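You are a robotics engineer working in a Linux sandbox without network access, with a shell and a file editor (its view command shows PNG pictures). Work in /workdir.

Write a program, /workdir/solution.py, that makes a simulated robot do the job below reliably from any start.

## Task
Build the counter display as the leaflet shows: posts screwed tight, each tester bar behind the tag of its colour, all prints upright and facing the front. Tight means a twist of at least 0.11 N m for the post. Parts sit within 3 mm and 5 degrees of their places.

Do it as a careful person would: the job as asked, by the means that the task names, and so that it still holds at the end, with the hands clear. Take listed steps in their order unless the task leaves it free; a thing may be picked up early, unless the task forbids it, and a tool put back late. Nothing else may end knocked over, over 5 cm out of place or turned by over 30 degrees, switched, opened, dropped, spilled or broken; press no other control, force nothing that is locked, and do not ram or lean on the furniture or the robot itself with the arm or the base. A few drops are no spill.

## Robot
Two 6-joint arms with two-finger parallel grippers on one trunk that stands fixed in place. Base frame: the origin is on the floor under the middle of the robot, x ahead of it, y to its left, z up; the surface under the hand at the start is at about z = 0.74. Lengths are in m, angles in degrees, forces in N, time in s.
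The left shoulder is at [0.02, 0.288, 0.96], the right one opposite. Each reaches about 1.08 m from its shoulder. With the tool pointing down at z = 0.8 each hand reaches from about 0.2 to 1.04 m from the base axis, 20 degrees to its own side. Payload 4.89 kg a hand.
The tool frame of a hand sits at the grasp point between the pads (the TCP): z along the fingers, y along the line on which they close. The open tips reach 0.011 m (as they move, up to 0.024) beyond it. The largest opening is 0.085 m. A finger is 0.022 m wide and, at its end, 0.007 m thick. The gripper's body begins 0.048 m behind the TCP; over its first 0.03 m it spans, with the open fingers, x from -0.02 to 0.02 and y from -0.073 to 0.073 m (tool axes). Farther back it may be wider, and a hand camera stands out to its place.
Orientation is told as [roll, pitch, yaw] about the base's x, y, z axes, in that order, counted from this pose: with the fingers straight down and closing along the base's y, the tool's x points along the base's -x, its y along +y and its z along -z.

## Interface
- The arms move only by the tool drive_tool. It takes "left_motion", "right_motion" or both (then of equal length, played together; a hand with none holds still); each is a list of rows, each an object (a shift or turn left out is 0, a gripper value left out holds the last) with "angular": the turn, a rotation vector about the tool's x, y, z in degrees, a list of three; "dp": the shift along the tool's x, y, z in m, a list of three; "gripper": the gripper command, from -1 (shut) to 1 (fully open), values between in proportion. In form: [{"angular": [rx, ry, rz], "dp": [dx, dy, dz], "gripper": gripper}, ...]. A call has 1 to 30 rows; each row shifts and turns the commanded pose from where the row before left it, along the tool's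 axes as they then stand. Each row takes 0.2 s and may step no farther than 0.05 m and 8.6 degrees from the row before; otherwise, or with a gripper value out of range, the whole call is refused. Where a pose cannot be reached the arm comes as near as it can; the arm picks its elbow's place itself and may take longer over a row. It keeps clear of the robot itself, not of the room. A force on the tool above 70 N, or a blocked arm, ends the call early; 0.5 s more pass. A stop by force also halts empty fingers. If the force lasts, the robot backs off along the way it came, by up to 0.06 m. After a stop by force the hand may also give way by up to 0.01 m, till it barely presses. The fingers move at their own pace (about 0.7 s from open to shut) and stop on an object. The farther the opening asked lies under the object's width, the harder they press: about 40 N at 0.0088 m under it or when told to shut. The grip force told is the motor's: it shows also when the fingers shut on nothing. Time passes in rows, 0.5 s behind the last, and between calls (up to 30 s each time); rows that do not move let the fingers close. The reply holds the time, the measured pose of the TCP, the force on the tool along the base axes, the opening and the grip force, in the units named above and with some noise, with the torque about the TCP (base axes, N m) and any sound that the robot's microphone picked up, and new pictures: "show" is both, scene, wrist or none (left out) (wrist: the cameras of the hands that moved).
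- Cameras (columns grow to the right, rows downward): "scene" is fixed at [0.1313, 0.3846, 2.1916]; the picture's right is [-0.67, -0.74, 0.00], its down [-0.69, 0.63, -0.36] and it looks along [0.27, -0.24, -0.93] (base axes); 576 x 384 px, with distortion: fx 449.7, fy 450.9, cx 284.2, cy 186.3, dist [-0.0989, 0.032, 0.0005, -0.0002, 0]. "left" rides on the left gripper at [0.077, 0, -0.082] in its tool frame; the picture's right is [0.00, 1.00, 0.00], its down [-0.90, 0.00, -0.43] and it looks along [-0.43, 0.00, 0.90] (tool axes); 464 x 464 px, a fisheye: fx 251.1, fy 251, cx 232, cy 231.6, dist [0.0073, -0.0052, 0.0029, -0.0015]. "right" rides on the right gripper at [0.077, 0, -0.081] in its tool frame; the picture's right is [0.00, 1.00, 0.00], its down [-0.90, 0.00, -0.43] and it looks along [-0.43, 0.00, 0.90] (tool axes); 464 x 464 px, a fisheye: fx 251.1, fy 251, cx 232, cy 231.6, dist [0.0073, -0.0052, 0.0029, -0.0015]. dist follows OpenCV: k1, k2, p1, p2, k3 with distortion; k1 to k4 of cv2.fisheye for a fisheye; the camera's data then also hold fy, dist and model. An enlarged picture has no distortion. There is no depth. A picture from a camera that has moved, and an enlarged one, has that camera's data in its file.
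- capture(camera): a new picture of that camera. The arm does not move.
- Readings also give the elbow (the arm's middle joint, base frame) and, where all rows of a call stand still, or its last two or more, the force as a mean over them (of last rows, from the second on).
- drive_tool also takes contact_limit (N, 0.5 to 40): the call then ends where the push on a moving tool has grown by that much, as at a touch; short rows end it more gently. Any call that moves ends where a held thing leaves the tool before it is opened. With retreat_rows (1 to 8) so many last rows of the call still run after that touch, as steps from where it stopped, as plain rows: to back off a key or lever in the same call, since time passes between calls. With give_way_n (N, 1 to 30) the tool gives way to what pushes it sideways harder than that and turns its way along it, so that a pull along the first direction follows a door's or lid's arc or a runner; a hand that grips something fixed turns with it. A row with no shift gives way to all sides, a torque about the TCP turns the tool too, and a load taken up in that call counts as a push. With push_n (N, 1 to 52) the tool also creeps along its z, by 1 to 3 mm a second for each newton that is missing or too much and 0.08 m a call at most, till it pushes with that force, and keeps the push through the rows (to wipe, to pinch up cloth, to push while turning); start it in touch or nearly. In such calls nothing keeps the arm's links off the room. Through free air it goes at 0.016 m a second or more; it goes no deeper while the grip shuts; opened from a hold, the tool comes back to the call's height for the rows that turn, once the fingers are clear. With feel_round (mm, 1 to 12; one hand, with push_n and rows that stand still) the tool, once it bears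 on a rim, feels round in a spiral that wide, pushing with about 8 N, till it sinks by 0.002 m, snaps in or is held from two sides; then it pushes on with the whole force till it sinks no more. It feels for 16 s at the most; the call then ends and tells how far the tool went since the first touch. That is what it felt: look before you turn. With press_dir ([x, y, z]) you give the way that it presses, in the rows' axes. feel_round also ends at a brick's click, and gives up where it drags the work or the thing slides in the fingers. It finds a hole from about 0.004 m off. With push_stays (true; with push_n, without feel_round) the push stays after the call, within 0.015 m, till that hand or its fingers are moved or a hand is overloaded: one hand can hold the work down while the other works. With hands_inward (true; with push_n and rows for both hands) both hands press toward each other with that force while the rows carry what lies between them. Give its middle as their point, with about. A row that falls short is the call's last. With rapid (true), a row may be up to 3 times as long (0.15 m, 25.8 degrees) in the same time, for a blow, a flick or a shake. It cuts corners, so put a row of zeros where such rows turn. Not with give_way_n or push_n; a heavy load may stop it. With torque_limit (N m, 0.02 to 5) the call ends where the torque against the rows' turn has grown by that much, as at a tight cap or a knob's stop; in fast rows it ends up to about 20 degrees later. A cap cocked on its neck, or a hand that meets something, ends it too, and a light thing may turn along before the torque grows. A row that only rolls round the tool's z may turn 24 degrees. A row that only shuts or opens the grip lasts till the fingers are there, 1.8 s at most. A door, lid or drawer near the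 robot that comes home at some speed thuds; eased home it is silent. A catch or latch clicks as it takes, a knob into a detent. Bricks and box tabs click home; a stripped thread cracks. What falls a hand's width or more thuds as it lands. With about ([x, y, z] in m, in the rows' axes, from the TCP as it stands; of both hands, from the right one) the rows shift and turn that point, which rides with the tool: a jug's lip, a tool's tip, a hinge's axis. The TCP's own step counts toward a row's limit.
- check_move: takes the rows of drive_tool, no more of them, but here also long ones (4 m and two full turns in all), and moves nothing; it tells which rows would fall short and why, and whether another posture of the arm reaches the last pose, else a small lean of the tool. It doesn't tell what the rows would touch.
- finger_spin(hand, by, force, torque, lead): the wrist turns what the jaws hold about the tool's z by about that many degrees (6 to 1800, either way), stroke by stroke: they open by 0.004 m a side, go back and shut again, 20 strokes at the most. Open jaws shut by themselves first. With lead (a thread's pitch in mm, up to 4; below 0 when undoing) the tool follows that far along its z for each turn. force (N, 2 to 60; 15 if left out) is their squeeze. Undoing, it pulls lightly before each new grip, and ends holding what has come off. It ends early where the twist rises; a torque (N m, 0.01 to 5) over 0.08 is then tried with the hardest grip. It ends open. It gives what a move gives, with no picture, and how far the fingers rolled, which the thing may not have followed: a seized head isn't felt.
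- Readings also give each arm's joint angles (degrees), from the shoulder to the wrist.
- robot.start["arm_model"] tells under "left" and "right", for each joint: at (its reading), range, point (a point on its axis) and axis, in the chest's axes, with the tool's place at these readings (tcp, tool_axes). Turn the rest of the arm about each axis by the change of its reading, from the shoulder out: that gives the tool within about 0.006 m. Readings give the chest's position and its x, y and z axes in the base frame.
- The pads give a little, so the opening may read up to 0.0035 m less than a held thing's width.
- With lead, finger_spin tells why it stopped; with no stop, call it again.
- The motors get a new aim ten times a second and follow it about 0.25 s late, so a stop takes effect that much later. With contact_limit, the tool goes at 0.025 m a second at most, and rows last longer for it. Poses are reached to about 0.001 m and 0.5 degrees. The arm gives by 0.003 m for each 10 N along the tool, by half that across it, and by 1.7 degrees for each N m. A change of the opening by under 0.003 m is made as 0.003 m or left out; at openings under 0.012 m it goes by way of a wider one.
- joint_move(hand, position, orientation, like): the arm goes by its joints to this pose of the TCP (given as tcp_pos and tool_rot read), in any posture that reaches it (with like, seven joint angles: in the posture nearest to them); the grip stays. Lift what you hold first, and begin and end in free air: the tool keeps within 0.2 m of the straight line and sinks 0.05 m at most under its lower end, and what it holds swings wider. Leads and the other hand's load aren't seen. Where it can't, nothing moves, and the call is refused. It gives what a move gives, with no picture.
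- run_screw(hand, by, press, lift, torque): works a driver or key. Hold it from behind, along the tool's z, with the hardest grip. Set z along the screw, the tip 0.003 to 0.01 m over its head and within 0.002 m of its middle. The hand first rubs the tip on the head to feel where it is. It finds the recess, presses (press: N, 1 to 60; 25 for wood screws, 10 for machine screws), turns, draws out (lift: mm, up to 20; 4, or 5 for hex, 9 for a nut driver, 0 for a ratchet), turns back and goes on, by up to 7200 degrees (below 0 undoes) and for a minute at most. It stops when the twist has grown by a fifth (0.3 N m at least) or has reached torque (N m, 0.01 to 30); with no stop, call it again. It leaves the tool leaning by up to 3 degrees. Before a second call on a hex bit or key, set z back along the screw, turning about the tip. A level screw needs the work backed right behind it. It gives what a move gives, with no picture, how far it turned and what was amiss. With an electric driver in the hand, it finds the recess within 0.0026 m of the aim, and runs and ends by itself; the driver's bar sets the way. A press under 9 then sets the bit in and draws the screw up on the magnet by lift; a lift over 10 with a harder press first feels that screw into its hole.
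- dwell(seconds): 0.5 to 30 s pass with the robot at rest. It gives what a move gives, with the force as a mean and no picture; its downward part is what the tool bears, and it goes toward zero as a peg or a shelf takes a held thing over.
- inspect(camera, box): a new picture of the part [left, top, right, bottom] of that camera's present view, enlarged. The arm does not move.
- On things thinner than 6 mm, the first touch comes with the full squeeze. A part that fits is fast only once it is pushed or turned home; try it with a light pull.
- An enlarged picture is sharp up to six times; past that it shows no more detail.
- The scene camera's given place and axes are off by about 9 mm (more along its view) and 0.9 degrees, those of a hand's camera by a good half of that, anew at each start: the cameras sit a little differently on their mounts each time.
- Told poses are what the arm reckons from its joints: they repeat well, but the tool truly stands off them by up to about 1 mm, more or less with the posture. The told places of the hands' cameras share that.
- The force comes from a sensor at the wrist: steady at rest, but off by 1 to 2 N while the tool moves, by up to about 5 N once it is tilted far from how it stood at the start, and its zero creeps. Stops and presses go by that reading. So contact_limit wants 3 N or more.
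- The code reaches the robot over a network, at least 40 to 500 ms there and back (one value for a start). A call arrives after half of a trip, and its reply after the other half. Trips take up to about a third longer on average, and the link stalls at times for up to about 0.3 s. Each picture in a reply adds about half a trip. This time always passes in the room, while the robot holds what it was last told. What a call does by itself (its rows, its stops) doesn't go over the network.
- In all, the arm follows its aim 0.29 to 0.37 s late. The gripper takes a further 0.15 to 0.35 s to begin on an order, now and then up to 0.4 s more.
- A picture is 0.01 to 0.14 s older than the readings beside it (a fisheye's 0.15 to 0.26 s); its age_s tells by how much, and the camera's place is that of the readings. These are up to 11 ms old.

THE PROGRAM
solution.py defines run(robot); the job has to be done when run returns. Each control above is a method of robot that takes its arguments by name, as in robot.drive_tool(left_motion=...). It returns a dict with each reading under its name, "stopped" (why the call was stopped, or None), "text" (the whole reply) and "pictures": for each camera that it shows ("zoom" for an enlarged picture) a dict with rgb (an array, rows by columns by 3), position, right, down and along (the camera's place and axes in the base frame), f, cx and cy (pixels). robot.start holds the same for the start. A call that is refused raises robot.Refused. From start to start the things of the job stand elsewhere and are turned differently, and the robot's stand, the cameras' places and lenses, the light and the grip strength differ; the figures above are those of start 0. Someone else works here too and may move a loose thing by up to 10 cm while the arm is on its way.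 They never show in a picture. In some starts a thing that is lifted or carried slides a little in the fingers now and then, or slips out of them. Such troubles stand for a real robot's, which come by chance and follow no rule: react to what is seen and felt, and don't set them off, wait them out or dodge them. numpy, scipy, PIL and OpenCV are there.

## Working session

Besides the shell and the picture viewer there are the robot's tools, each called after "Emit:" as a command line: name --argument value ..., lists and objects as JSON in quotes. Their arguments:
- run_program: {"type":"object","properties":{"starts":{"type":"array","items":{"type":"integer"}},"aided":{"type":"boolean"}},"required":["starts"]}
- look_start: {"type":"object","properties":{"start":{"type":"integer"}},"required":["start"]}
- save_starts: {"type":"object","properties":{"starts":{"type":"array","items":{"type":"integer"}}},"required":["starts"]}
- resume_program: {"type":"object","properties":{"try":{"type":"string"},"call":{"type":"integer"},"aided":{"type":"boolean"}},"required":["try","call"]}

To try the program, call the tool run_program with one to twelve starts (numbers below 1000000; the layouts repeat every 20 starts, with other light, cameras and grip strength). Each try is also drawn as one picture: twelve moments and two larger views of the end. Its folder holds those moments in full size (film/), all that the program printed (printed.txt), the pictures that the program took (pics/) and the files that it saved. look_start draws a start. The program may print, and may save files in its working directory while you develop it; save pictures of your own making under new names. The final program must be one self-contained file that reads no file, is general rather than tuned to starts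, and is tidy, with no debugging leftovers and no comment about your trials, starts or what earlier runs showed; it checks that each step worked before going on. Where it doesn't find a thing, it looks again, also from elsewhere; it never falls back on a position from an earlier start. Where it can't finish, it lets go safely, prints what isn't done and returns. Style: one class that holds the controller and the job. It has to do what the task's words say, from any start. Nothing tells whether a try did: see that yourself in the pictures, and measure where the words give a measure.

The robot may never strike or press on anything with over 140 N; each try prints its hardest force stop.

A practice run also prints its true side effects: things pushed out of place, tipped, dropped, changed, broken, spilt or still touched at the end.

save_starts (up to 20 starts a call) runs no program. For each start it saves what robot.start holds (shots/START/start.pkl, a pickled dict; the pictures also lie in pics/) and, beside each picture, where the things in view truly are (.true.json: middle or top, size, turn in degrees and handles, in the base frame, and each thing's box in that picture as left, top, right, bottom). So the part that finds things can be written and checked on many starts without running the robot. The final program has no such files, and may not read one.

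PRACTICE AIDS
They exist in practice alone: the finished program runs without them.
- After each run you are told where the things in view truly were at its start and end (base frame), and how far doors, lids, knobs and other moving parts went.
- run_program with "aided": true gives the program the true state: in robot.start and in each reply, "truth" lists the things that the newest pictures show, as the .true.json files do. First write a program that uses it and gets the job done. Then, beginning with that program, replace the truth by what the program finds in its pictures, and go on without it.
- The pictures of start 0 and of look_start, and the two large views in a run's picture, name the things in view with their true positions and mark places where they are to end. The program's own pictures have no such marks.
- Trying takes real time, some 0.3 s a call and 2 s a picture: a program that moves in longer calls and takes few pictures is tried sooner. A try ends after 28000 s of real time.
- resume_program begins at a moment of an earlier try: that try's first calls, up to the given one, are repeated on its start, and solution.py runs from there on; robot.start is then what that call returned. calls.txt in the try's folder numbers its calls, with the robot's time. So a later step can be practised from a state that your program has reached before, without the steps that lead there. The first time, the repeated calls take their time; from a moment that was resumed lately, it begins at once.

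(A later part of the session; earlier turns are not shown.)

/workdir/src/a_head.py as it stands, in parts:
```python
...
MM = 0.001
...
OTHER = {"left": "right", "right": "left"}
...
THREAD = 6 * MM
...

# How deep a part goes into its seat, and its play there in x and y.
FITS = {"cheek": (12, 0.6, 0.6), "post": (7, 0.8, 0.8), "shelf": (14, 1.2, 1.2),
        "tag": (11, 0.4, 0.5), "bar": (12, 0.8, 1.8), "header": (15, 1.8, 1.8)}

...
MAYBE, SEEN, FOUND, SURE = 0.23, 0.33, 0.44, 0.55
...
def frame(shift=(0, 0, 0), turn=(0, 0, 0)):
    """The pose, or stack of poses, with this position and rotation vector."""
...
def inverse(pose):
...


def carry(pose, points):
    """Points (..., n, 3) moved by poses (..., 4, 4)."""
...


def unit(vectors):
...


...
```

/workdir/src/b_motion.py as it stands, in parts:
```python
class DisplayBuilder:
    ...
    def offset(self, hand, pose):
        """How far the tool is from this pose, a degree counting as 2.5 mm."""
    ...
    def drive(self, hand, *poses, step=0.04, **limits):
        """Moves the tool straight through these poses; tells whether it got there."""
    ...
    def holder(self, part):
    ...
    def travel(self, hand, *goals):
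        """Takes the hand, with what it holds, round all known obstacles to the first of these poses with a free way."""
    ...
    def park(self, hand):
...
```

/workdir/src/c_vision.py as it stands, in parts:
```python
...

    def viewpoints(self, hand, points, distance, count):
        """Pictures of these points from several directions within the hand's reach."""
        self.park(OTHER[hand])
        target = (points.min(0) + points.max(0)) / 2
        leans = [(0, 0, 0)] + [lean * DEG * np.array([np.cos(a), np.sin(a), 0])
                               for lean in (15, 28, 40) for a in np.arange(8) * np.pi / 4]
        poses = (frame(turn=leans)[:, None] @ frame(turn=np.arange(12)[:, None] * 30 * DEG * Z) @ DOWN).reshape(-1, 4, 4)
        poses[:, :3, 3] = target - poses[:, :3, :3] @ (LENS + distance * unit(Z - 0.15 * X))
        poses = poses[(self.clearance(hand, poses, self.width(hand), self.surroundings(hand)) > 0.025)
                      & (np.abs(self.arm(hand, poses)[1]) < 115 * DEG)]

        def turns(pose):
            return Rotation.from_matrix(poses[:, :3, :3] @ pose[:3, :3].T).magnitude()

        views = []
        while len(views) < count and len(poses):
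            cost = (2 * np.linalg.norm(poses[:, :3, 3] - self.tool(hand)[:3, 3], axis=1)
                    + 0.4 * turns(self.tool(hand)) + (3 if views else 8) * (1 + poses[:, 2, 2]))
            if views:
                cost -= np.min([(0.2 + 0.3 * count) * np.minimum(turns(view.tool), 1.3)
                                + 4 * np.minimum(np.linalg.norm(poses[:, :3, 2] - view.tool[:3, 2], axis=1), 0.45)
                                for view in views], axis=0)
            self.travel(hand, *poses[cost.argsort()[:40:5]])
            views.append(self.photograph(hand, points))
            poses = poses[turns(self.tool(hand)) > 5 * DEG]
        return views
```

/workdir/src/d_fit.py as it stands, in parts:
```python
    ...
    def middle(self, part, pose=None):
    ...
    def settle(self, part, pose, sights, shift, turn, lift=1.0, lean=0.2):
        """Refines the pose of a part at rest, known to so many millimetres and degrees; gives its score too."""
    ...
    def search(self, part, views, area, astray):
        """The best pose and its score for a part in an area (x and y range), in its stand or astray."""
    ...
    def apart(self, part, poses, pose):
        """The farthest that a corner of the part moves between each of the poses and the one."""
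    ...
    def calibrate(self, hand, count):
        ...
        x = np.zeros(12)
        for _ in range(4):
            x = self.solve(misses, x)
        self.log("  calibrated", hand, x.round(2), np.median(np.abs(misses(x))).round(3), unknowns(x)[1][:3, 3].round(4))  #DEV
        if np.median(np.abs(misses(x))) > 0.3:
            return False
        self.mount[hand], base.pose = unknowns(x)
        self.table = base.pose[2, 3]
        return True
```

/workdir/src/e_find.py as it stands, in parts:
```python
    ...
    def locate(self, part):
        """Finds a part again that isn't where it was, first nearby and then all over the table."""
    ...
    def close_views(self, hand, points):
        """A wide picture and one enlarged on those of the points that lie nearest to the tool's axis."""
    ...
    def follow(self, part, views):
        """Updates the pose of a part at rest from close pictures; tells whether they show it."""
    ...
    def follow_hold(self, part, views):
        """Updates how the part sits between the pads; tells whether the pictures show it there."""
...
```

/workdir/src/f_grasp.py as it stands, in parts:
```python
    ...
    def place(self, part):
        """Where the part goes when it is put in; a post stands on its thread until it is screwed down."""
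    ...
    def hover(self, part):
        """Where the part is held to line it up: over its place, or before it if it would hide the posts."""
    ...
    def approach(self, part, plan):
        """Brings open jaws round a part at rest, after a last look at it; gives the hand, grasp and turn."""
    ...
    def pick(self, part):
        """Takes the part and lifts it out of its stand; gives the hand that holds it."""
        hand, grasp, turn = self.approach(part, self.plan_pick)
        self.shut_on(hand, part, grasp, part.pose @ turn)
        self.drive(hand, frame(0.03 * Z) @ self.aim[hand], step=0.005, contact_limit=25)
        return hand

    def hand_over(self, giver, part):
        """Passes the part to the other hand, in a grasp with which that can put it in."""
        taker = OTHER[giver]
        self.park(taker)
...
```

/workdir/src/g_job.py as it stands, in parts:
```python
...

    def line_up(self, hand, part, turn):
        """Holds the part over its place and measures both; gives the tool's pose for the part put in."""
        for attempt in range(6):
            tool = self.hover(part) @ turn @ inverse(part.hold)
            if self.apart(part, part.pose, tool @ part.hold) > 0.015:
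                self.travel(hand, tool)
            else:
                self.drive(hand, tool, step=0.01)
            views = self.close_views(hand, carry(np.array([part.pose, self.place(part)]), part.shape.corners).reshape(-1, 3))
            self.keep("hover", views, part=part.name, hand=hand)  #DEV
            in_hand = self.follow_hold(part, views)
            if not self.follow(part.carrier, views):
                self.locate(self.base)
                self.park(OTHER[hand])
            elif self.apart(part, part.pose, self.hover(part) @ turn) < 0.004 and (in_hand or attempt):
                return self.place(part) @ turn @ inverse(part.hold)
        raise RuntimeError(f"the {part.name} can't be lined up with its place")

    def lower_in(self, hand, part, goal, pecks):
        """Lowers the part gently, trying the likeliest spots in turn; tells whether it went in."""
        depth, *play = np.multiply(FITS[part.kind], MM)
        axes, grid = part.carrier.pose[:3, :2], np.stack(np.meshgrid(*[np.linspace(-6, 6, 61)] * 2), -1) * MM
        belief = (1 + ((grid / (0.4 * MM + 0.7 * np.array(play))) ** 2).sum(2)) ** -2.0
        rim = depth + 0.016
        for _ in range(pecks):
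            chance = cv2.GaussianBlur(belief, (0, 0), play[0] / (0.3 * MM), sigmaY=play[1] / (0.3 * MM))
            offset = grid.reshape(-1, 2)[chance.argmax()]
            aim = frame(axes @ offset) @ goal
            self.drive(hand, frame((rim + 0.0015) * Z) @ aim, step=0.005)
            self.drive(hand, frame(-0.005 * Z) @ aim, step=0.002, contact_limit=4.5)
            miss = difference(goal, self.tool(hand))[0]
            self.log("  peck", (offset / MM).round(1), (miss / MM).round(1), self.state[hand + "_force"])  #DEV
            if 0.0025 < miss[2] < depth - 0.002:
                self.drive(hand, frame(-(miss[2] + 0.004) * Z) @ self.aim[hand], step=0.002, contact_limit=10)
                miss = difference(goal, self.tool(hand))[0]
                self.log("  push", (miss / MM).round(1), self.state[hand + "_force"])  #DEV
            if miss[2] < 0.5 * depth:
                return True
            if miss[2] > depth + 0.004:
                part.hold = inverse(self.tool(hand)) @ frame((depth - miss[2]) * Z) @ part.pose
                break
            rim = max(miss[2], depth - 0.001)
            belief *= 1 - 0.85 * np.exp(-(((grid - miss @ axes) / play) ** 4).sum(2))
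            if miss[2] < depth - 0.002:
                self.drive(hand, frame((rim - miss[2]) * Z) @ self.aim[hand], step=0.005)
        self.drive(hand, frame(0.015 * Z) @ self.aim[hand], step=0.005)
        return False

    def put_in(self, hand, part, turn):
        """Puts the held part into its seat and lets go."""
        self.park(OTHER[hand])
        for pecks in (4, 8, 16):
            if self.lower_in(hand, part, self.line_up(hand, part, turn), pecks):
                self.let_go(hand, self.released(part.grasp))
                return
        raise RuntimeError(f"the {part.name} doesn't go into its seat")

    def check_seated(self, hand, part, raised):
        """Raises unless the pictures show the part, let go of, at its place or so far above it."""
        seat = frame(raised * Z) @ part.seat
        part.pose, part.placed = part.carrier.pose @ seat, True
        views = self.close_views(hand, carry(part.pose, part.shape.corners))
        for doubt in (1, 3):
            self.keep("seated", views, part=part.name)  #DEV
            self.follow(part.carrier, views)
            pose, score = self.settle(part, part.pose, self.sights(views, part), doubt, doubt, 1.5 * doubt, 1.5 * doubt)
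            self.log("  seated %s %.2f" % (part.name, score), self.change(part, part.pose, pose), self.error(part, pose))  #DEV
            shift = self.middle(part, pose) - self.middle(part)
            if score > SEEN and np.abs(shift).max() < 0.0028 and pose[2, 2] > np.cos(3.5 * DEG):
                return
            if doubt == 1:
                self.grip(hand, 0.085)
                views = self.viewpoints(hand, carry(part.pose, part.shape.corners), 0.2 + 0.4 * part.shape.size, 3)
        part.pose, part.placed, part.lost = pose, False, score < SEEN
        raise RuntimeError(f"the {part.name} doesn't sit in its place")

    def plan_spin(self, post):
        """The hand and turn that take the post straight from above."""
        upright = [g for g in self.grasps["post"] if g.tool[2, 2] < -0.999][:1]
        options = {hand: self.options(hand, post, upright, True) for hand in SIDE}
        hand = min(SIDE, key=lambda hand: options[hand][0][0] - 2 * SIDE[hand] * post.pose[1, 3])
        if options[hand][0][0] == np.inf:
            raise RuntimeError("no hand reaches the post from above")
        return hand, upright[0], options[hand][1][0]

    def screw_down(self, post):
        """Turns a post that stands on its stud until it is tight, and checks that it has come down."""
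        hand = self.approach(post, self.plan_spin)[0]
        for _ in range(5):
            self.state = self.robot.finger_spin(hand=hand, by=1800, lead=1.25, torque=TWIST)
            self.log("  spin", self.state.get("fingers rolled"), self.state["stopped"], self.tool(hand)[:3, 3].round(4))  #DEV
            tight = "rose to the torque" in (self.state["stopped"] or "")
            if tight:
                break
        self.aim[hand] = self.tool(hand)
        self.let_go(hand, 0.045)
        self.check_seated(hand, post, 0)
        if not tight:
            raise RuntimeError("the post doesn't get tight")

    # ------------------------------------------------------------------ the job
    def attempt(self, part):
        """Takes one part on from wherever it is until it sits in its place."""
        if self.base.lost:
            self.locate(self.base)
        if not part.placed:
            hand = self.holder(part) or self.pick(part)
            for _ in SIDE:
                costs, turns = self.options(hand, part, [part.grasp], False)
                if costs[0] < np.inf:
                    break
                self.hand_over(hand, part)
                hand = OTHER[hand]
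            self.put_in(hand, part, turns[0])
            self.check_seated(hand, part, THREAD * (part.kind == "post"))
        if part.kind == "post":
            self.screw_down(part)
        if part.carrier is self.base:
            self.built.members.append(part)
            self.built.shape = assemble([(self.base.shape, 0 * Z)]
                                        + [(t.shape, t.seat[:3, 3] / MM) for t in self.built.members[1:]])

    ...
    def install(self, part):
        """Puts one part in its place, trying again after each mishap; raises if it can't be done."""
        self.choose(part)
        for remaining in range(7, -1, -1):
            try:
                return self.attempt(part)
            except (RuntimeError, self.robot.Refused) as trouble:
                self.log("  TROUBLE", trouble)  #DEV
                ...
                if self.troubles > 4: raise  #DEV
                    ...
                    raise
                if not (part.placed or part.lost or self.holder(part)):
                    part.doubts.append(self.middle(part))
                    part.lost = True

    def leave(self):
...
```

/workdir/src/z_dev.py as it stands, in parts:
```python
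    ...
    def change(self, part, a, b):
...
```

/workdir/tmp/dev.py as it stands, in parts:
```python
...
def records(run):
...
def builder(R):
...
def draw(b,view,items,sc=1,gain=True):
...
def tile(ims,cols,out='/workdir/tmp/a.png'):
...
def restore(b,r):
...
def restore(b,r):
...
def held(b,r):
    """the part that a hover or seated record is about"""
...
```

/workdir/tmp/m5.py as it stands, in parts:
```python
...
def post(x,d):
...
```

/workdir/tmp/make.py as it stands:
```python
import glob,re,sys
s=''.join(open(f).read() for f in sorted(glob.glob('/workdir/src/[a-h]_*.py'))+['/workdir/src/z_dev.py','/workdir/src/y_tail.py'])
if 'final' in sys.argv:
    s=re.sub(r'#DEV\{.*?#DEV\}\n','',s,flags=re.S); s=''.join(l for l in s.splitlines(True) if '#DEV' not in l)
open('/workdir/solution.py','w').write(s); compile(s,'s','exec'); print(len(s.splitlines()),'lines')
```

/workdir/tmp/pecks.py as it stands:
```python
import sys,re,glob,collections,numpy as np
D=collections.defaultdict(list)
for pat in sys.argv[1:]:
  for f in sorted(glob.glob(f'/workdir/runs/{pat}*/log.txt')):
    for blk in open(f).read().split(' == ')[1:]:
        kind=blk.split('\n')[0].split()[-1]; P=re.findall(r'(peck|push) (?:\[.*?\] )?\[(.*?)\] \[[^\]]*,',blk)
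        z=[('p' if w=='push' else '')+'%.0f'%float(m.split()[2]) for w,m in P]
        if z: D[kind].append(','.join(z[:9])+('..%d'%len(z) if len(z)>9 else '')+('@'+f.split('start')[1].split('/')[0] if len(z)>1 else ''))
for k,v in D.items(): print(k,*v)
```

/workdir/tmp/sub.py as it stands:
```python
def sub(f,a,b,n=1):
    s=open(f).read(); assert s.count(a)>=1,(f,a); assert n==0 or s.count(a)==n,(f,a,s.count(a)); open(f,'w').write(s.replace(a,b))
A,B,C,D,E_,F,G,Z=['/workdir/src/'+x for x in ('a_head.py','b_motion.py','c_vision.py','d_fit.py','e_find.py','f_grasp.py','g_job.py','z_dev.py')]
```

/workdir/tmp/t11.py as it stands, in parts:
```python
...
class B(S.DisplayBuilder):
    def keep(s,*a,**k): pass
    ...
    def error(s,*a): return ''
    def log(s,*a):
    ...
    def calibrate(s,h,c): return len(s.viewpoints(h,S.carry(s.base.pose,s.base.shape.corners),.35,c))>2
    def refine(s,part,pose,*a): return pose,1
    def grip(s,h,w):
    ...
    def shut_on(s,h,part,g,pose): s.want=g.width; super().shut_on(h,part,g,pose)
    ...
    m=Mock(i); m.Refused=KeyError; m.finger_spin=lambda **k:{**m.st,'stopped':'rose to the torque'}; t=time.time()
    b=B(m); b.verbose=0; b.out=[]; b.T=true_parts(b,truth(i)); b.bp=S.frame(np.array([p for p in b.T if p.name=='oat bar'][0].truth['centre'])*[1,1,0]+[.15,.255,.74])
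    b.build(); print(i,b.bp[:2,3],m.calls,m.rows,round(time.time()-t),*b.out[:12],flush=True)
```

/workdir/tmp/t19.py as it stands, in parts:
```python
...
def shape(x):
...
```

```bash
cd /workdir/tmp; cat > e8.py <<'EOF'
from sub import *
s=open(G).read()
a=s.index("    def line_up"); b=s.index("    def lower_in")
s=s[:a]+'''    def line_up(self, hand, part, turn, wary):
        """Holds the part over its place, if wary before it first, and measures both; gives the tool's last pose."""
        earlier = []
        for attempt in range(not wary, 7):
            tool = self.hover(part) @ turn @ inverse(part.hold)
            if not attempt:
                self.travel(hand, frame((-0.055, 0, 0.045)) @ tool, tool)
            elif self.offset(hand, tool) > 0.015:
                self.travel(hand, tool)
            else:
                self.drive(hand, tool, step=0.01)
            views = self.close_views(hand, carry(np.array([part.pose, self.place(part)]), part.shape.corners).reshape(-1, 3))
            self.keep("hover", views, part=part.name, hand=hand)  #DEV
            in_hand = self.follow_hold(part, views)
            if not self.follow(part.carrier, earlier + views):
                earlier = []
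                self.locate(self.base)
                self.park(OTHER[hand])
            elif self.apart(part, part.pose, self.hover(part) @ turn) < 0.004 and (in_hand or attempt > 1):
                return self.place(part) @ turn @ inverse(part.hold)
            elif not attempt:
                earlier = views
        raise RuntimeError(f"the {part.name} can't be lined up with its place")

'''+s[b:]
a=s.index("    def check_seated"); b=s.index("    def plan_spin")
s=s[:a]+'''    def mishaps(self, part):
        """Poses in which the part may have got stuck: on the rim of its seat, with both ends or one."""
        depth, half = FITS[part.kind][0] * MM, part.shape.corners.max(0)
        along = np.eye(3)[half[:2].argmax()]
        ends = frame(np.outer([1, -1], along * half))
        tilts = frame(turn=np.outer([1, -1], np.cross(Z, along)) * depth / (2 * along @ half))
        return part.pose @ np.array([frame(depth * Z), *(ends @ tilts @ inverse(ends))[:2 * (part.kind != "post")]])

    def check_seated(self, hand, part, raised):
        """Raises unless pictures from the side show the part, let go of, at its place or so far above it."""
        part.pose, part.placed = part.carrier.pose @ frame(raised * Z) @ part.seat, True
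        facing = Y if part.kind == "cheek" else X
        self.grip(hand, 0.085)
        for count in (1, 3):
            views = self.viewpoints(hand, carry(part.pose, part.shape.corners), 0.19 + 0.3 * part.shape.size, count, facing)
            self.keep("seated", views, part=part.name)  #DEV
            self.follow(part.carrier, views)
            sights = self.sights(views, part)
            fits = [self.settle(part, start, sights, 1, 1, 1, 1) for start in (part.pose, *self.mishaps(part))]
            pose, score = max([(fits[0][0], fits[0][1] + 0.02)] + fits[1:], key=lambda fit: fit[1])
            self.log("  seated %s %.2f" % (part.name, score), [round(float(f[1]), 2) for f in fits[1:]], self.change(part, part.pose, pose), self.error(part, pose))  #DEV
            shifts = carry(pose, part.shape.corners) - carry(part.pose, part.shape.corners)
            if score > SEEN and np.abs([*shifts[:, 2], *shifts.mean(0)]).max() < 0.4 * FITS[part.kind][0] * MM:
                return
        part.pose, part.placed, part.lost = pose, False, score < SEEN
        raise RuntimeError(f"the {part.name} doesn't sit in its place")

'''+s[b:]
open(G,'w').write(s)
sub(G,'''        for pecks in (4, 8, 16):
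            if self.lower_in(hand, part, self.line_up(hand, part, turn), pecks):
''','''        for pecks in (5, 9, 16):
            goal = self.line_up(hand, part, turn, pecks > 5 or part.kind in ("cheek", "shelf"))
            if self.lower_in(hand, part, goal, pecks):
''')
sub(G,"depth, *play = np.multiply","depth, bite, *play = np.multiply")
sub(G,"if 0.0025 < miss[2] < depth - 0.002:","if 0.0025 < miss[2] < depth - bite:")
sub(G,"step=0.002, contact_limit=4.5)","step=0.0015, contact_limit=4)")
sub(A,'''# How deep a part goes into its seat, and its play there in x and y.
FITS = {"cheek": (12, 0.6, 0.6), "post": (7, 0.8, 0.8), "shelf": (14, 1.2, 1.2),
        "tag": (11, 0.4, 0.5), "bar": (12, 0.8, 1.8), "header": (15, 1.8, 1.8)}''','''# How deep a part goes into its seat, from what depth on it may be pushed, and its play in x and y.
FITS = {"cheek": (12, 5, 0.6, 0.6), "post": (7, 2, 0.8, 0.8), "shelf": (14, 2, 1.2, 1.2),
        "tag": (11, 2, 0.4, 0.5), "bar": (12, 2, 0.8, 1.8), "header": (15, 2, 1.8, 1.8)}''')
sub(G,'''                if not (part.placed or part.lost or self.holder(part)):
                    part.doubts.append(self.middle(part))
                    part.lost = True
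''','')
sub(F,'''        hand, grasp, turn = self.approach(part, self.plan_pick)
        self.shut_on(hand, part, grasp, part.pose @ turn)
''','''        try:
            hand, grasp, turn = self.approach(part, self.plan_pick)
            self.shut_on(hand, part, grasp, part.pose @ turn)
        except RuntimeError:
            part.doubts += [] if part.lost else [self.middle(part)]
            part.lost = True
            raise
''')
sub(C,'''    def viewpoints(self, hand, points, distance, count):
        """Pictures of these points from several directions within the hand's reach."""
''','''    def viewpoints(self, hand, points, distance, count, facing=None):
        """Pictures of these points from several directions, the first from above or most nearly along an axis."""
''')
sub(C,'''            if views:
                cost -=''','''            if facing is not None:
                sight = poses[:, :3, :3] @ unit(Z - 0.15 * X)
                cost -= (2 if views else 10) * np.where(facing[0], sight[:, 0], np.abs(sight @ facing))
            if views:
                cost -=''')
EOF
python e8.py; sed -i "s/def refine(s,part,pose,\*a): return pose,1/def refine(s,part,pose,*a): return pose,1\n    def viewpoints(s,h,P,d,c,f=None):\n        V=super().viewpoints(h,P,d,c,f)\n        if f is not None: s.side.append('%d'%(100*abs(S.unit(P.mean(0)-S.carry(V[0].tool,S.LENS[None])[0])@f)))\n        return V/; s/b.out=\[\];/b.out=[]; b.side=[];/; s/\*b.out\[:12\]/*b.out[:12],*b.side/" t11.py; python t11.py 0 1 5 17
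```

```text
0 [0.59 0.03] 233 2556 9 shelf:l0.6/0 72 72 83 83 83 83 74 73 73 73 73 73 73 73 73 73 70
1 [0.54 0.13] 233 2605 10 72 72 78 83 83 83 57 73 59 57 74 73 57 57 73 73 70
5 [ 0.74 -0.02] 231 2581 9 shelf:l0.9/0 mint bar:r0.6/0 rose bar:r0.6/0 header:r1.6/30 72 72 83 83 83 83 73 73 73 73 73 73 73 73 73 73 71
17 [0.69 0.13] 236 2635 8 post:l1.1/14 header:r1.2/30 72 72 83 83 83 83 73 73 74 73 73 73 73 73 73 73 71
```

```bash
cd /workdir/tmp; cat > e9.py <<'EOF'
from sub import *
sub(G,'''    def check_seated(self, hand, part, raised):
        """Raises unless pictures from the side show the part, let go of, at its place or so far above it."""
        part.pose, part.placed = part.carrier.pose @ frame(raised * Z) @ part.seat, True
''','''    def seated(self, hand, part, raised):
        """Whether pictures from the side show the part, let go of, at its place or so far above it."""
        part.pose, part.placed = part.carrier.pose @ frame(raised * Z) @ part.seat, True
''')
sub(G,'''                return
        part.pose, part.placed, part.lost = pose, False, score < SEEN
        raise RuntimeError(f"the {part.name} doesn't sit in its place")
''','''                return True
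        part.pose, part.lost = pose, score < SEEN
        return False
''')
sub(G,'''        self.check_seated(hand, post, 0)
        if not tight:
            raise RuntimeError("the post doesn't get tight")
''','''        if not (self.seated(hand, post, 0) and tight):
            post.placed = not post.lost
            raise RuntimeError("the post isn't down and tight")
''')
sub(G,'''            self.check_seated(hand, part, THREAD * (part.kind == "post"))
''','''            if not self.seated(hand, part, THREAD * (part.kind == "post")):
                part.placed = False
                raise RuntimeError(f"the {part.name} doesn't sit in its place")
''')
EOF
python e9.py; python t11.py 3; cd ..; python tmp/make.py
```

```text
3 [ 0.59 -0.02] 230 2513 5 mint bar:r0.6/0 rose bar:r0.6/0 72 72 83 83 83 83 73 73 73 73 73 73 73 73 73 73 70
1489 lines
```

Emit:
run_program --starts '[73,74,67,70,75,72]' --aided true

```text
start 73: the program ran to its end; ended at 1310 s after 389 calls; force stops 0; side effects: none; picture: runs/026_start73/film.png
truly, at the start (base frame, m): stepped cheek middle [0.639, 0.267, 0.801], turned -97.0 degrees; stepped cheek middle [0.634, 0.221, 0.801], turned -97.0 degrees; display shelf middle [0.603, 0.43, 0.757], turned -176.0 degrees; tester soap bar middle [0.599, -0.275, 0.78], turned -90.0 degrees; scent tag middle [0.711, -0.376, 0.763], turned -90.0 degrees; tester soap bar middle [0.711, -0.275, 0.78], turned -90.0 degrees; scent tag middle [0.599, -0.376, 0.763], turned -90.0 degrees; display shelf middle [0.648, 0.341, 0.757], turned -7.0 degrees; tester soap bar middle [0.655, -0.275, 0.78], turned -90.0 degrees; scent tag middle [0.543, -0.376, 0.763], turned -90.0 degrees; tester soap bar middle [0.543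, -0.275, 0.78], turned -90.0 degrees; scent tag middle [0.655, -0.376, 0.763], turned -90.0 degrees; header sign middle [0.867, -0.369, 0.791], turned 18.0 degrees; post middle [0.558, -0.443, 0.851], turned 90.0 degrees; post middle [0.638, -0.443, 0.851], turned 90.0 degrees; display base middle [0.693, -0.02, 0.756], turned -90.0 degrees
truly, at the end (base frame, m): stepped cheek middle [0.671, -0.156, 0.797], turned -90.0 degrees; stepped cheek middle [0.67, 0.116, 0.797], turned -90.0 degrees; display shelf middle [0.706, -0.02, 0.843], turned -90.0 degrees; tester soap bar middle [0.644, 0.043, 0.81], turned -90.0 degrees; scent tag middle [0.613, 0.043, 0.794], turned -91.0 degrees; tester soap bar middle [0.644, -0.085, 0.81], turned -90.0 degrees; scent tag middle [0.613, -0.085, 0.794], turned -89.0 degrees; display shelf middle [0.633, -0.021, 0.783], turned -90.0 degrees; tester soap bar middle [0.716, 0.045, 0.87], turned -90.0 degrees; scent tag middle [0.686, 0.044, 0.854], turned -90.0 degrees; tester soap bar middle [0.717, -0.085, 0.87], turned -90.0 degrees; scent tag middle [0.686, -0.084, 0.854], turned -90.0 degrees; header sign middle [0.774, -0.02, 0.994], turned -90.0 degrees; post middle [0.775, -0.13, 0.861], turned 95.0 degrees; post middle [0.774, 0.09, 0.861], turned 98.0 degrees; shelf board middle [0.647, 0.335, 0.75], turned -97.0 degrees
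truly, parts that move: room door lever turns from 0 (shut) to 40 (open) degrees: -0 at the start, -0 to -0 on the way, -0 at the end
cpu 330 pecks 19  TROUBLE the charcoal bar doesn't sit in its place

start 74: the program ran to its end; ended at 1961 s after 515 calls; force stops 0; side effects: none; picture: runs/026_start74/film.png
truly, at the start (base frame, m): stepped cheek middle [0.608, 0.377, 0.801], turned -90.0 degrees; stepped cheek middle [0.608, 0.33, 0.801], turned -90.0 degrees; display shelf middle [0.639, 0.57, 0.757], turned 10.0 degrees; tester soap bar middle [0.549, -0.125, 0.78], turned -90.0 degrees; scent tag middle [0.661, -0.226, 0.763], turned -90.0 degrees; tester soap bar middle [0.661, -0.125, 0.78], turned -90.0 degrees; scent tag middle [0.549, -0.226, 0.763], turned -90.0 degrees; display shelf middle [0.608, 0.451, 0.757], turned 0.0 degrees; tester soap bar middle [0.605, -0.125, 0.78], turned -90.0 degrees; scent tag middle [0.493, -0.226, 0.763], turned -90.0 degrees; tester soap bar middle [0.493, -0.125, 0.78], turned -90.0 degrees; scent tag middle [0.605, -0.226, 0.763], turned -90.0 degrees; header sign middle [0.792, -0.188, 0.792], turned -55.0 degrees; post middle [0.508, -0.293, 0.851], turned 90.0 degrees; post middle [0.588, -0.293, 0.851], turned 90.0 degrees; goods board middle [0.608, -0.185, 0.751], turned -90.0 degrees
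truly, at the end (base frame, m): stepped cheek middle [0.619, -0.007, 0.797], turned -91.0 degrees; stepped cheek middle [0.623, 0.265, 0.797], turned -91.0 degrees; display shelf middle [0.657, 0.129, 0.843], turned -91.0 degrees; tester soap bar middle [0.597, 0.191, 0.81], turned -90.0 degrees; scent tag middle [0.566, 0.193, 0.794], turned -91.0 degrees; tester soap bar middle [0.596, 0.064, 0.81], turned -91.0 degrees; scent tag middle [0.564, 0.065, 0.794], turned -90.0 degrees; display shelf middle [0.585, 0.129, 0.783], turned -91.0 degrees; tester soap bar middle [0.669, 0.193, 0.87], turned -90.0 degrees; scent tag middle [0.638, 0.194, 0.854], turned -91.0 degrees; tester soap bar middle [0.668, 0.065, 0.87], turned -90.0 degrees; scent tag middle [0.637, 0.066, 0.854], turned -91.0 degrees; header sign middle [0.792, -0.188, 0.792], turned -55.0 degrees; post middle [0.723, 0.018, 0.861], turned 89.0 degrees; post middle [0.726, 0.238, 0.861], turned 128.0 degrees; shelf board middle [0.608, 0.445, 0.75], turned -90.0 degrees
Stopped: the oat bar is nowhere to be seen. Not done: oat bar, header
cpu 689 pecks 21  !stop left stopped in row 7 (left hand): the held thing left the tool; [0.001 0.001 -0.001] [-0. -0.001 -0.] [0.5487, -0.2275, 0.8227] [0.0, 0.0, -89.6]  TROUBLE the rose tag has left the fingers  TROUBLE the oat bar doesn't sit in its place  !stop left [0.001 0.005 0.] [-0. 0.002 -0.001] [0.3805, 0.3568, 1.0998] [0.0, 0.0, 0.1]  TROUBLE the left hand was stopped on its way  TROUBLE the oat bar is nowhere to be seen

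start 67: the program ran to its end; ended at 1283 s after 367 calls; force stops 0; side effects: none; picture: runs/026_start67/film.png
truly, at the start (base frame, m): stepped cheek middle [0.569, 0.247, 0.801], turned -88.0 degrees; stepped cheek middle [0.571, 0.2, 0.801], turned -88.0 degrees; display shelf middle [0.563, 0.409, 0.757], turned 2.0 degrees; tester soap bar middle [0.499, -0.275, 0.78], turned -90.0 degrees; scent tag middle [0.611, -0.376, 0.763], turned -90.0 degrees; tester soap bar middle [0.611, -0.275, 0.78], turned -90.0 degrees; scent tag middle [0.499, -0.376, 0.763], turned -90.0 degrees; display shelf middle [0.566, 0.321, 0.757], turned 2.0 degrees; tester soap bar middle [0.555, -0.275, 0.78], turned -90.0 degrees; scent tag middle [0.443, -0.376, 0.763], turned -90.0 degrees; tester soap bar middle [0.443, -0.275, 0.78], turned -90.0 degrees; scent tag middle [0.555, -0.376, 0.763], turned -90.0 degrees; header sign middle [0.799, -0.364, 0.785], turned -105.0 degrees; post middle [0.458, -0.443, 0.851], turned 90.0 degrees; post middle [0.538, -0.443, 0.851], turned 90.0 degrees; display base middle [0.593, -0.02, 0.756], turned -90.0 degrees
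truly, at the end (base frame, m): stepped cheek middle [0.57, -0.157, 0.797], turned -90.0 degrees; stepped cheek middle [0.57, 0.115, 0.797], turned -90.0 degrees; display shelf middle [0.606, -0.021, 0.843], turned -90.0 degrees; tester soap bar middle [0.544, 0.043, 0.81], turned -90.0 degrees; scent tag middle [0.513, 0.042, 0.794], turned -90.0 degrees; tester soap bar middle [0.545, -0.085, 0.81], turned -89.0 degrees; scent tag middle [0.513, -0.086, 0.794], turned -90.0 degrees; display shelf middle [0.533, -0.022, 0.783], turned -90.0 degrees; tester soap bar middle [0.617, 0.043, 0.87], turned -90.0 degrees; scent tag middle [0.586, 0.042, 0.854], turned -90.0 degrees; tester soap bar middle [0.618, -0.086, 0.87], turned -90.0 degrees; scent tag middle [0.586, -0.086, 0.854], turned -90.0 degrees; header sign middle [0.674, -0.021, 0.994], turned -90.0 degrees; post middle [0.674, -0.131, 0.861], turned 100.0 degrees; post middle [0.674, 0.089, 0.861], turned 71.0 degrees; shelf board middle [0.567, 0.315, 0.75], turned -88.0 degrees
cpu 322 pecks 21

start 70: the program ran to its end; ended at 2314 s after 573 calls; force stops 0; side effects: none; picture: runs/026_start70/film.png
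truly, at the start (base frame, m): stepped cheek middle [0.529, 0.29, 0.801], turned -89.0 degrees; stepped cheek middle [0.53, 0.243, 0.801], turned -89.0 degrees; display shelf middle [0.556, 0.477, 0.757], turned 19.0 degrees; tester soap bar middle [0.499, -0.225, 0.78], turned -90.0 degrees; scent tag middle [0.611, -0.326, 0.763], turned -90.0 degrees; tester soap bar middle [0.611, -0.225, 0.78], turned -90.0 degrees; scent tag middle [0.499, -0.326, 0.763], turned -90.0 degrees; display shelf middle [0.528, 0.364, 0.757], turned 1.0 degrees; tester soap bar middle [0.555, -0.225, 0.78], turned -90.0 degrees; scent tag middle [0.443, -0.326, 0.763], turned -90.0 degrees; tester soap bar middle [0.443, -0.225, 0.78], turned -90.0 degrees; scent tag middle [0.555, -0.326, 0.763], turned -90.0 degrees; header sign middle [0.798, -0.136, 0.785], turned -85.0 degrees; post middle [0.458, -0.393, 0.851], turned 90.0 degrees; post middle [0.538, -0.393, 0.851], turned 90.0 degrees; display base middle [0.593, 0.03, 0.756], turned -90.0 degrees
truly, at the end (base frame, m): stepped cheek middle [0.57, -0.107, 0.797], turned -90.0 degrees; stepped cheek middle [0.57, 0.165, 0.797], turned -90.0 degrees; display shelf middle [0.606, 0.03, 0.843], turned -90.0 degrees; tester soap bar middle [0.545, 0.092, 0.81], turned -90.0 degrees; scent tag middle [0.513, 0.093, 0.794], turned -91.0 degrees; tester soap bar middle [0.544, -0.035, 0.81], turned -90.0 degrees; scent tag middle [0.513, -0.035, 0.794], turned -90.0 degrees; display shelf middle [0.533, 0.03, 0.783], turned -90.0 degrees; tester soap bar middle [0.617, 0.094, 0.87], turned -90.0 degrees; scent tag middle [0.586, 0.093, 0.854], turned -90.0 degrees; tester soap bar middle [0.616, -0.034, 0.87], turned -90.0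 degrees; scent tag middle [0.586, -0.035, 0.854], turned -90.0 degrees; header sign middle [0.798, -0.136, 0.785], turned -85.0 degrees; post middle [0.673, -0.081, 0.861], turned 93.0 degrees; post middle [0.673, 0.139, 0.861], turned 98.0 degrees; shelf board middle [0.528, 0.358, 0.75], turned -89.0 degrees
Stopped: the oat bar is nowhere to be seen. Not done: oat bar, header
cpu 877 pecks 24  TROUBLE the oat bar doesn't sit in its place  TROUBLE the oat bar is nowhere to be seen  TROUBLE the oat bar is nowhere to be seen

start 75: the program ran to its end; ended at 1321 s after 282 calls; force stops 0; side effects: none; picture: runs/026_start75/film.png
truly, at the start (base frame, m): stepped cheek middle [0.538, 0.231, 0.801], turned -96.0 degrees; stepped cheek middle [0.533, 0.184, 0.801], turned -96.0 degrees; display shelf middle [0.572, 0.424, 0.757], turned 0.0 degrees; tester soap bar middle [0.499, -0.275, 0.78], turned -90.0 degrees; scent tag middle [0.611, -0.376, 0.763], turned -90.0 degrees; tester soap bar middle [0.611, -0.275, 0.78], turned -90.0 degrees; scent tag middle [0.499, -0.376, 0.763], turned -90.0 degrees; display shelf middle [0.559, 0.29, 0.757], turned -11.0 degrees; tester soap bar middle [0.555, -0.275, 0.78], turned -90.0 degrees; scent tag middle [0.443, -0.376, 0.763], turned -90.0 degrees; tester soap bar middle [0.443, -0.275, 0.78], turned -90.0 degrees; scent tag middle [0.555, -0.376, 0.763], turned -90.0 degrees; header sign middle [0.734, -0.372, 0.792], turned 117.0 degrees; post middle [0.458, -0.443, 0.851], turned 90.0 degrees; post middle [0.538, -0.443, 0.851], turned 90.0 degrees; display base middle [0.593, -0.02, 0.756], turned -90.0 degrees
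truly, at the end (base frame, m): stepped cheek middle [0.571, -0.156, 0.797], turned -90.0 degrees; stepped cheek middle [0.571, 0.116, 0.797], turned -90.0 degrees; display shelf middle [0.572, 0.424, 0.757], turned 0.0 degrees; tester soap bar middle [0.499, -0.275, 0.78], turned -90.0 degrees; scent tag middle [0.611, -0.376, 0.763], turned -90.0 degrees; tester soap bar middle [0.611, -0.275, 0.78], turned -90.0 degrees; scent tag middle [0.499, -0.376, 0.763], turned -90.0 degrees; display shelf middle [0.559, 0.29, 0.757], turned -11.0 degrees; tester soap bar middle [0.555, -0.275, 0.78], turned -90.0 degrees; scent tag middle [0.443, -0.376, 0.763], turned -90.0 degrees; tester soap bar middle [0.443, -0.275, 0.78], turned -90.0 degrees; scent tag middle [0.555, -0.376, 0.763], turned -90.0 degrees; header sign middle [0.734, -0.372, 0.792], turned 117.0 degrees; post middle [0.458, -0.443, 0.851], turned 90.0 degrees; post middle [0.636, -0.062, 0.861], turned 71.0 degrees; shelf board middle [0.546, 0.299, 0.75], turned -96.0 degrees
Stopped: the post is nowhere to be seen. Not done: post, post, shelf, shelf, mint tag, rose tag, charcoal tag, oat tag, mint bar, rose bar, charcoal bar, oat bar, header
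cpu 779 pecks 3  !stop right stopped in row 22 (right hand): the held thing left the tool [0.025 0.099 -0.089] [0.007 -0.001 -0.095] [0.6515, -0.0076, 1.0573] [-0.7, 0.3, 5.8]  TROUBLE the post has left the fingers  TROUBLE the post is nowhere to be seen  TROUBLE the post is nowhere to be seen

start 72: the program ran to its end; ended at 2172 s after 553 calls; force stops 0; side effects: none; picture: runs/026_start72/film.png
truly, at the start (base frame, m): stepped cheek middle [0.72, 0.234, 0.801], turned -89.0 degrees; stepped cheek middle [0.721, 0.187, 0.801], turned -89.0 degrees; display shelf middle [0.71, 0.429, 0.757], turned -3.0 degrees; tester soap bar middle [0.649, -0.275, 0.78], turned -90.0 degrees; scent tag middle [0.761, -0.376, 0.763], turned -90.0 degrees; tester soap bar middle [0.761, -0.275, 0.78], turned -90.0 degrees; scent tag middle [0.649, -0.376, 0.763], turned -90.0 degrees; display shelf middle [0.719, 0.308, 0.757], turned 1.0 degrees; tester soap bar middle [0.705, -0.275, 0.78], turned -90.0 degrees; scent tag middle [0.593, -0.376, 0.763], turned -90.0 degrees; tester soap bar middle [0.593, -0.275, 0.78], turned -90.0 degrees; scent tag middle [0.705, -0.376, 0.763], turned -90.0 degrees; header sign middle [0.909, -0.24, 0.785], turned -77.0 degrees; post middle [0.608, -0.443, 0.851], turned 90.0 degrees; post middle [0.688, -0.443, 0.851], turned 90.0 degrees; goods board middle [0.708, -0.335, 0.751], turned -90.0 degrees
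truly, at the end (base frame, m): stepped cheek middle [0.719, -0.157, 0.797], turned -90.0 degrees; stepped cheek middle [0.72, 0.115, 0.797], turned -90.0 degrees; display shelf middle [0.755, -0.021, 0.843], turned -90.0 degrees; tester soap bar middle [0.695, 0.043, 0.81], turned -90.0 degrees; scent tag middle [0.663, 0.043, 0.794], turned -90.0 degrees; tester soap bar middle [0.694, -0.085, 0.81], turned -90.0 degrees; scent tag middle [0.663, -0.085, 0.794], turned -90.0 degrees; display shelf middle [0.683, -0.021, 0.783], turned -90.0 degrees; tester soap bar middle [0.767, 0.042, 0.87], turned -90.0 degrees; scent tag middle [0.735, 0.042, 0.854], turned -91.0 degrees; tester soap bar middle [0.766, -0.085, 0.87], turned -90.0 degrees; scent tag middle [0.735, -0.086, 0.854], turned -91.0 degrees; header sign middle [0.909, -0.24, 0.785], turned -77.0 degrees; post middle [0.823, -0.131, 0.861], turned 71.0 degrees; post middle [0.824, 0.089, 0.861], turned 66.0 degrees
truly, parts that move: room door lever turns from 0 (shut) to 40 (open) degrees: -0 at the start, -0 to -0 on the way, -0 at the end
Stopped: the oat bar is nowhere to be seen. Not done: oat bar, header
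cpu 918 pecks 17  TROUBLE the oat bar doesn't sit in its place  TROUBLE the oat bar is nowhere to be seen  TROUBLE the oat bar is nowhere to be seen
```

```bash
cd /workdir; python tmp/pecks.py 026; for k in cheek post shelf tag bar header; do echo $k $(grep -h "seated.* $k " runs/026*/log.txt | python -c "
import sys,re
for l in sys.stdin:
    m=re.search(r'(\d\.\d\d) \[(.*?)\] \[(.*?)\] \[(.*?)\]',l); print('%d/%d/%.0f'%(100*float(m[1]),100*max(map(float,m[2].split(','))),max(abs(float(v)) for v in m[3].split())),end=' ')
"); done; grep -h -B1 "seated oat bar\|seated charcoal bar" runs/026_start7[034]/log.txt | cut -c1-135 | head -24; cat > tmp/t27.py <<'EOF'
from dev import *
ims=[]
for run,name in (('026_start70','oat bar'),('026_start74','oat bar'),('026_start73','charcoal bar')):
    R=records(run); b=builder(R); b.log=lambda *a:0
    for r in [r for r in R if r['name']=='seated' and r['part']==name][:2]:
        p=held(b,r); V=views(b,r); 
        ims+=[cv2.resize(draw(b,v,[(p,p.pose)],1),(350,350)) for v in V]
tile(ims[:12],4)
EOF
cd tmp; python t27.py
```

```text
cheek 11,11,10,10,-0@67 10,0@67 1 0 10,0@72 -0 0 10,11,0@73 11,11,1@74 10,9,9,10,-0@74 11,0@75 0
post -2 -2 6,6,-3@70 -2 -1 6,6,-3@72 -0 -1 -0 -4
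shelf 13,0@67 0 15,15,15,15,9,p8,14,14,1@70 -0 0 1 8,p8,1@73 -0 -0 0
tag -0 8,p-1@67 -0 -2 10,-1@70 8,p-1@70 -2 9,p-1@70 -1 -1 -1 -1 7,p-1@73 9,p-1@73 -0 -1 8,p-2@74 8,p-1@74 10,9,p-2@74 -0
bar 0 2 -0 0 -2 0 -1 -2 -0 0 -1 -1 -0 1 8,p4,-1@73 -0 -1 -1 -1 1
header -0 -3
cheek 52/35/1 54/35/1 48/38/1 53/28/2 63/32/1 47/36/0 46/28/2 52/35/1 67/56/0 59/33/1 74/40/0 50/36/1
post 65/52/1 69/57/2 69/51/0 66/51/1 64/49/0 74/65/1 61/44/0 59/47/1 54/42/1 66/56/0 56/45/1 59/56/2 61/45/0 71/59/2 60/46/0 61/45/0 71/56/0 75/54/0 68/49/3 60/45/0 65/50/1
shelf 73/72/0 77/75/1 81/77/1 76/74/0 73/71/0 73/71/0 79/77/1 76/73/0 77/74/0 76/67/1
tag 70/33/3 56/34/1 60/37/1 57/33/1 62/30/0 56/32/1 68/42/1 56/34/1 69/32/1 46/45/1 56/41/1 52/38/1 69/43/1 54/37/1 54/42/1 56/38/1 65/39/4 56/37/1 65/36/1 71/38/0
bar 52/52/13 52/34/1 61/51/1 55/27/1 43/30/1 46/46/12 48/34/1 59/34/1 54/35/2 31/26/1 25/25/6 45/44/2 59/33/1 52/28/1 26/23/2 27/27/14 47/45/2 59/32/0 51/51/6 54/54/6 60/41/1 27/27/3 34/27/1 46/42/2 54/34/1 52/22/2 28/25/1 28/26/1
header 74/39/2 66/44/1
1294  follow shelf 0.67 [-0.9 -1.2 -0.9] [0. 0.3 0.5] | err [0.9 -1.5 0.5] y-90.0 t0
1294  seated charcoal bar 0.54 [0.24, 0.26, 0.35] [1.5 -0. -0.8] [0.6 0.6 0.6] | err [-0.2 -1.2 0.2] y-90.0 t90
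--
1349  follow shelf 0.58 [0.6 -0.8 -0.5] [-0. -0. -0.1] | err [-0.9 0.9 2.4] y-90.0 t0
1349  seated oat bar 0.31 [0.23, 0.22, 0.26] [0.6 -0.4 0.4] [0. -0.2 -0.1] | err [1.4 0.8 3.5] y-90.0 t90
1365  follow shelf 0.45 [1.1 -0.8 -1.6] [-0.2 0. 0.] | err [0.2 0.1 0.8] y-90.0 t0
1365  seated oat bar 0.25 [0.2, 0.23, 0.25] [-2. -2. 5.8] [5.1 -1.3 0.4] | err [-0. -1.5 7.6] y-90.0 t90
--
1113  follow shelf 0.63 [-0.1 -0.1 0.4] [0.1 0. -0.3] | err [0.4 1.2 2.2] y-90.0 t0
1113  seated charcoal bar 0.51 [0.35, 0.51, 0.34] [0.5 0.7 6.] [-6.5 2.5 -0.4] | err [0.6 2. 2.6] y-90.0 t90
1126  follow shelf 0.61 [0.3 -0.5 -0.7] [0. 0. 0.1] | err [0.7 0.7 1.5] y-90.0 t0
1126  seated charcoal bar 0.54 [0.46, 0.54, 0.38] [0.6 -0.3 6.4] [-5.7 -0.2 0.] | err [1. 0.4 2.5] y-90.0 t90
--
1178  follow shelf 0.61 [-0.6 -0.2 -1.1] [0.1 -0. 0.2] | err [0.4 0.6 -0.2] y-90.0 t0
1178  seated charcoal bar 0.60 [0.19, 0.24, 0.41] [0.7 0.1 -0.3] [-0.1 -1.1 0.8] | err [1.4 -0.2 0.1] y-90.0 t90
--
1226  follow shelf 0.59 [0. -0. 0.4] [0.1 -0.2 -0.2] | err [0.3 1. 2.2] y-90.0 t0
1226  seated oat bar 0.27 [0.27, 0.22, 0.17] [3.3 -0.1 -1.4] [-0.3 -0. -0.2] | err [3.7 2. 1.3] y-90.0 t90
1241  follow shelf 0.50 [1. -0.4 -1.2] [-0.1 -0.1 0.] | err [1.3 0.7 1.] y-90.0 t0
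1241  seated oat bar 0.34 [0.26, 0.26, 0.27] [0.3 -0.6 -0.9] [0.6 -0.1 -0.2] | err [1.6 1.1 0.8] y-90.0 t90
--
1246  follow shelf 0.64 [-0.1 -0.5 -0.6] [0.1 -0.1 0.1] | err [0.1 0.2 0.6] y-91.0 t0
1246  seated charcoal bar 0.52 [0.22, 0.19, 0.19] [2.1 -0.6 -0.4] [0.5 -0. 0.8] | err [1.1 -0.5 0.8] y-90.0 t90
--
```

View /workdir/tmp/a.png

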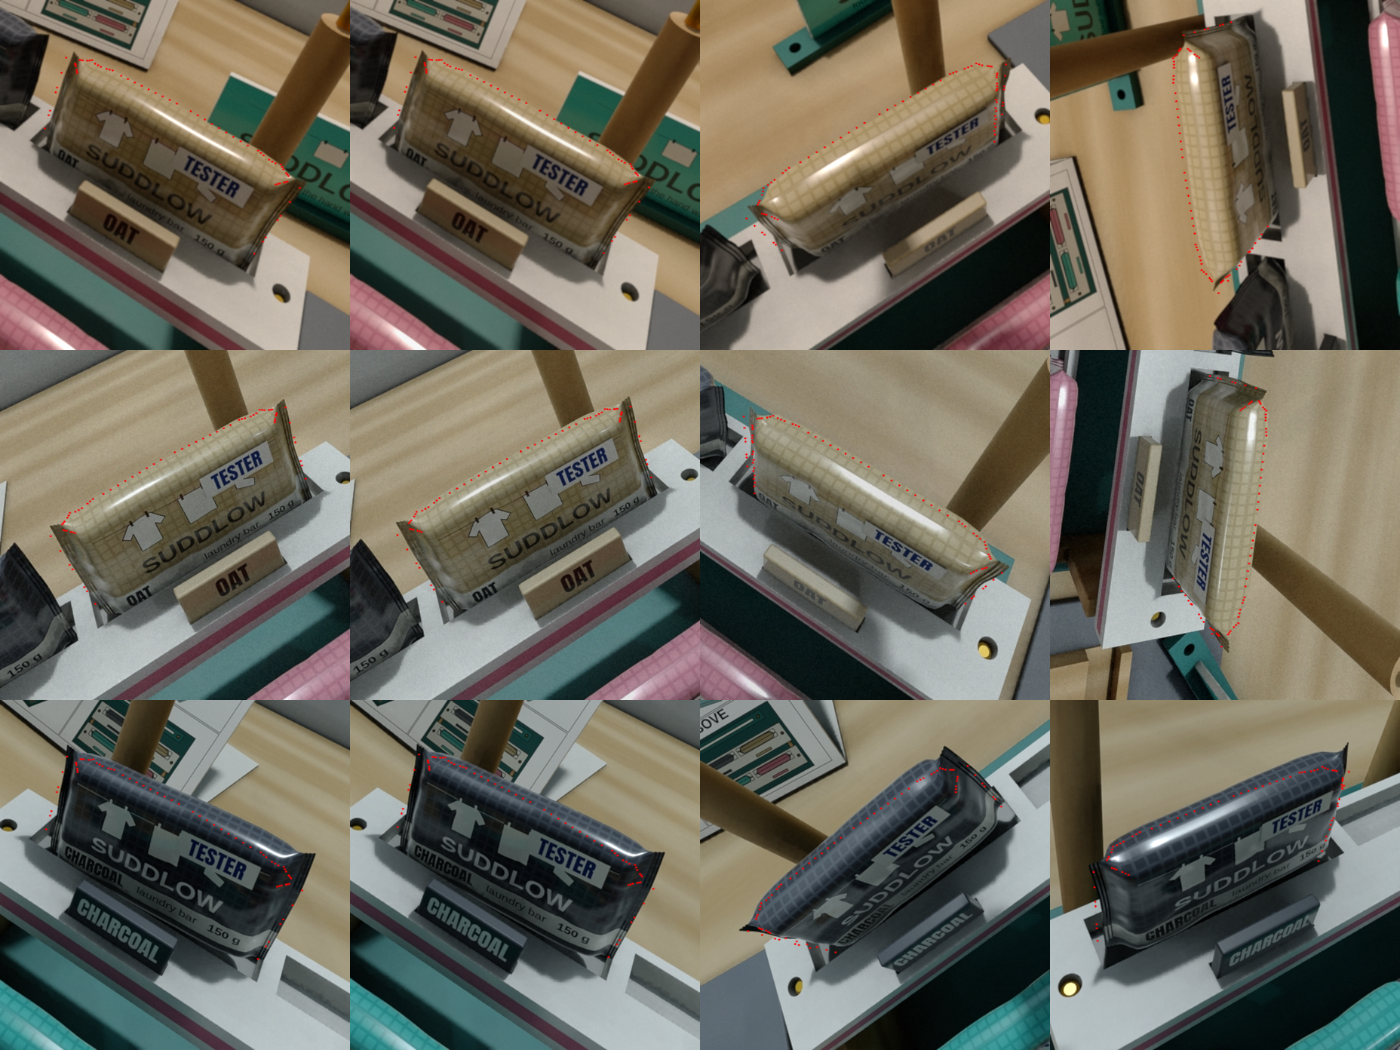

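```bash
cd /workdir; awk '/== post/{n=1} n' runs/026_start75/log.txt | cut -c1-110 | head -14; cd tmp; cat > t28.py <<'EOF'
from dev import *
R=records('026_start75'); b=builder(R)
t=[r['clock'] for r in R if r['name']=='approach' and r['part']=='post'][0]
r=[r for r in R if r['name']=='over' and r['clock']>t][0]; restore(b,r); V=views(b,r); print(r['area'],[ (x['centre'],x['tilt']) for x in r['truth'] if x['name']=='post'])
tile([cv2.resize(draw(b,v,[]),(464,464)) for v in V],3)
EOF
python t28.py
```

```text
 332 == post
 332  plan post right cost 0.0 width 0.022 along [0. 0. -1.] [-0. 0. 178.]
 346  follow post 0.69 [-0.4 0.8 -0.3] [0.4 0.1 0.1] | err [0.4 1.8 1.4] y90.0 t0
 353  shut right 0.0216 42.3 [0.4, -0.4, 0.5]
 361  !stop right stopped in row 22 (right hand): the held thing left the tool [0.025 0.099 -0.089] [0.007 -0.
 361  TROUBLE the post has left the fingers
 375  search post 0.08 [772.8 8.5 854.4] [0. 0. 5.6]
 375  search post 0.08 [760.9 6.5 844.1] [0. 0. -173.]
 409  search post 0.20 [582.4 -191.5 854.8] [-0. 0. -180.]
 409  search post 0.32 [478.9 188.4 753.3] [68. -71.3 -71.3]
 453  closer post 0.25 [496.7 190.4 765.4] [71.4 65.8 65.8]
 480  search post 0.11 [558.3 160. 854.9] [-0. 0. 178.4]
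 480  search post 0.34 [590.4 179.1 749.9] [72.8 63.5 63.5]
 523  closer post 0.29 [506.6 190.8 745.6] [66.4 -73.6 -73.6]
[ 0.5   0.81 -0.16  0.15] [([0.458, -0.443, 0.851], 0), ([0.636, -0.062, 0.861], 0)]
```

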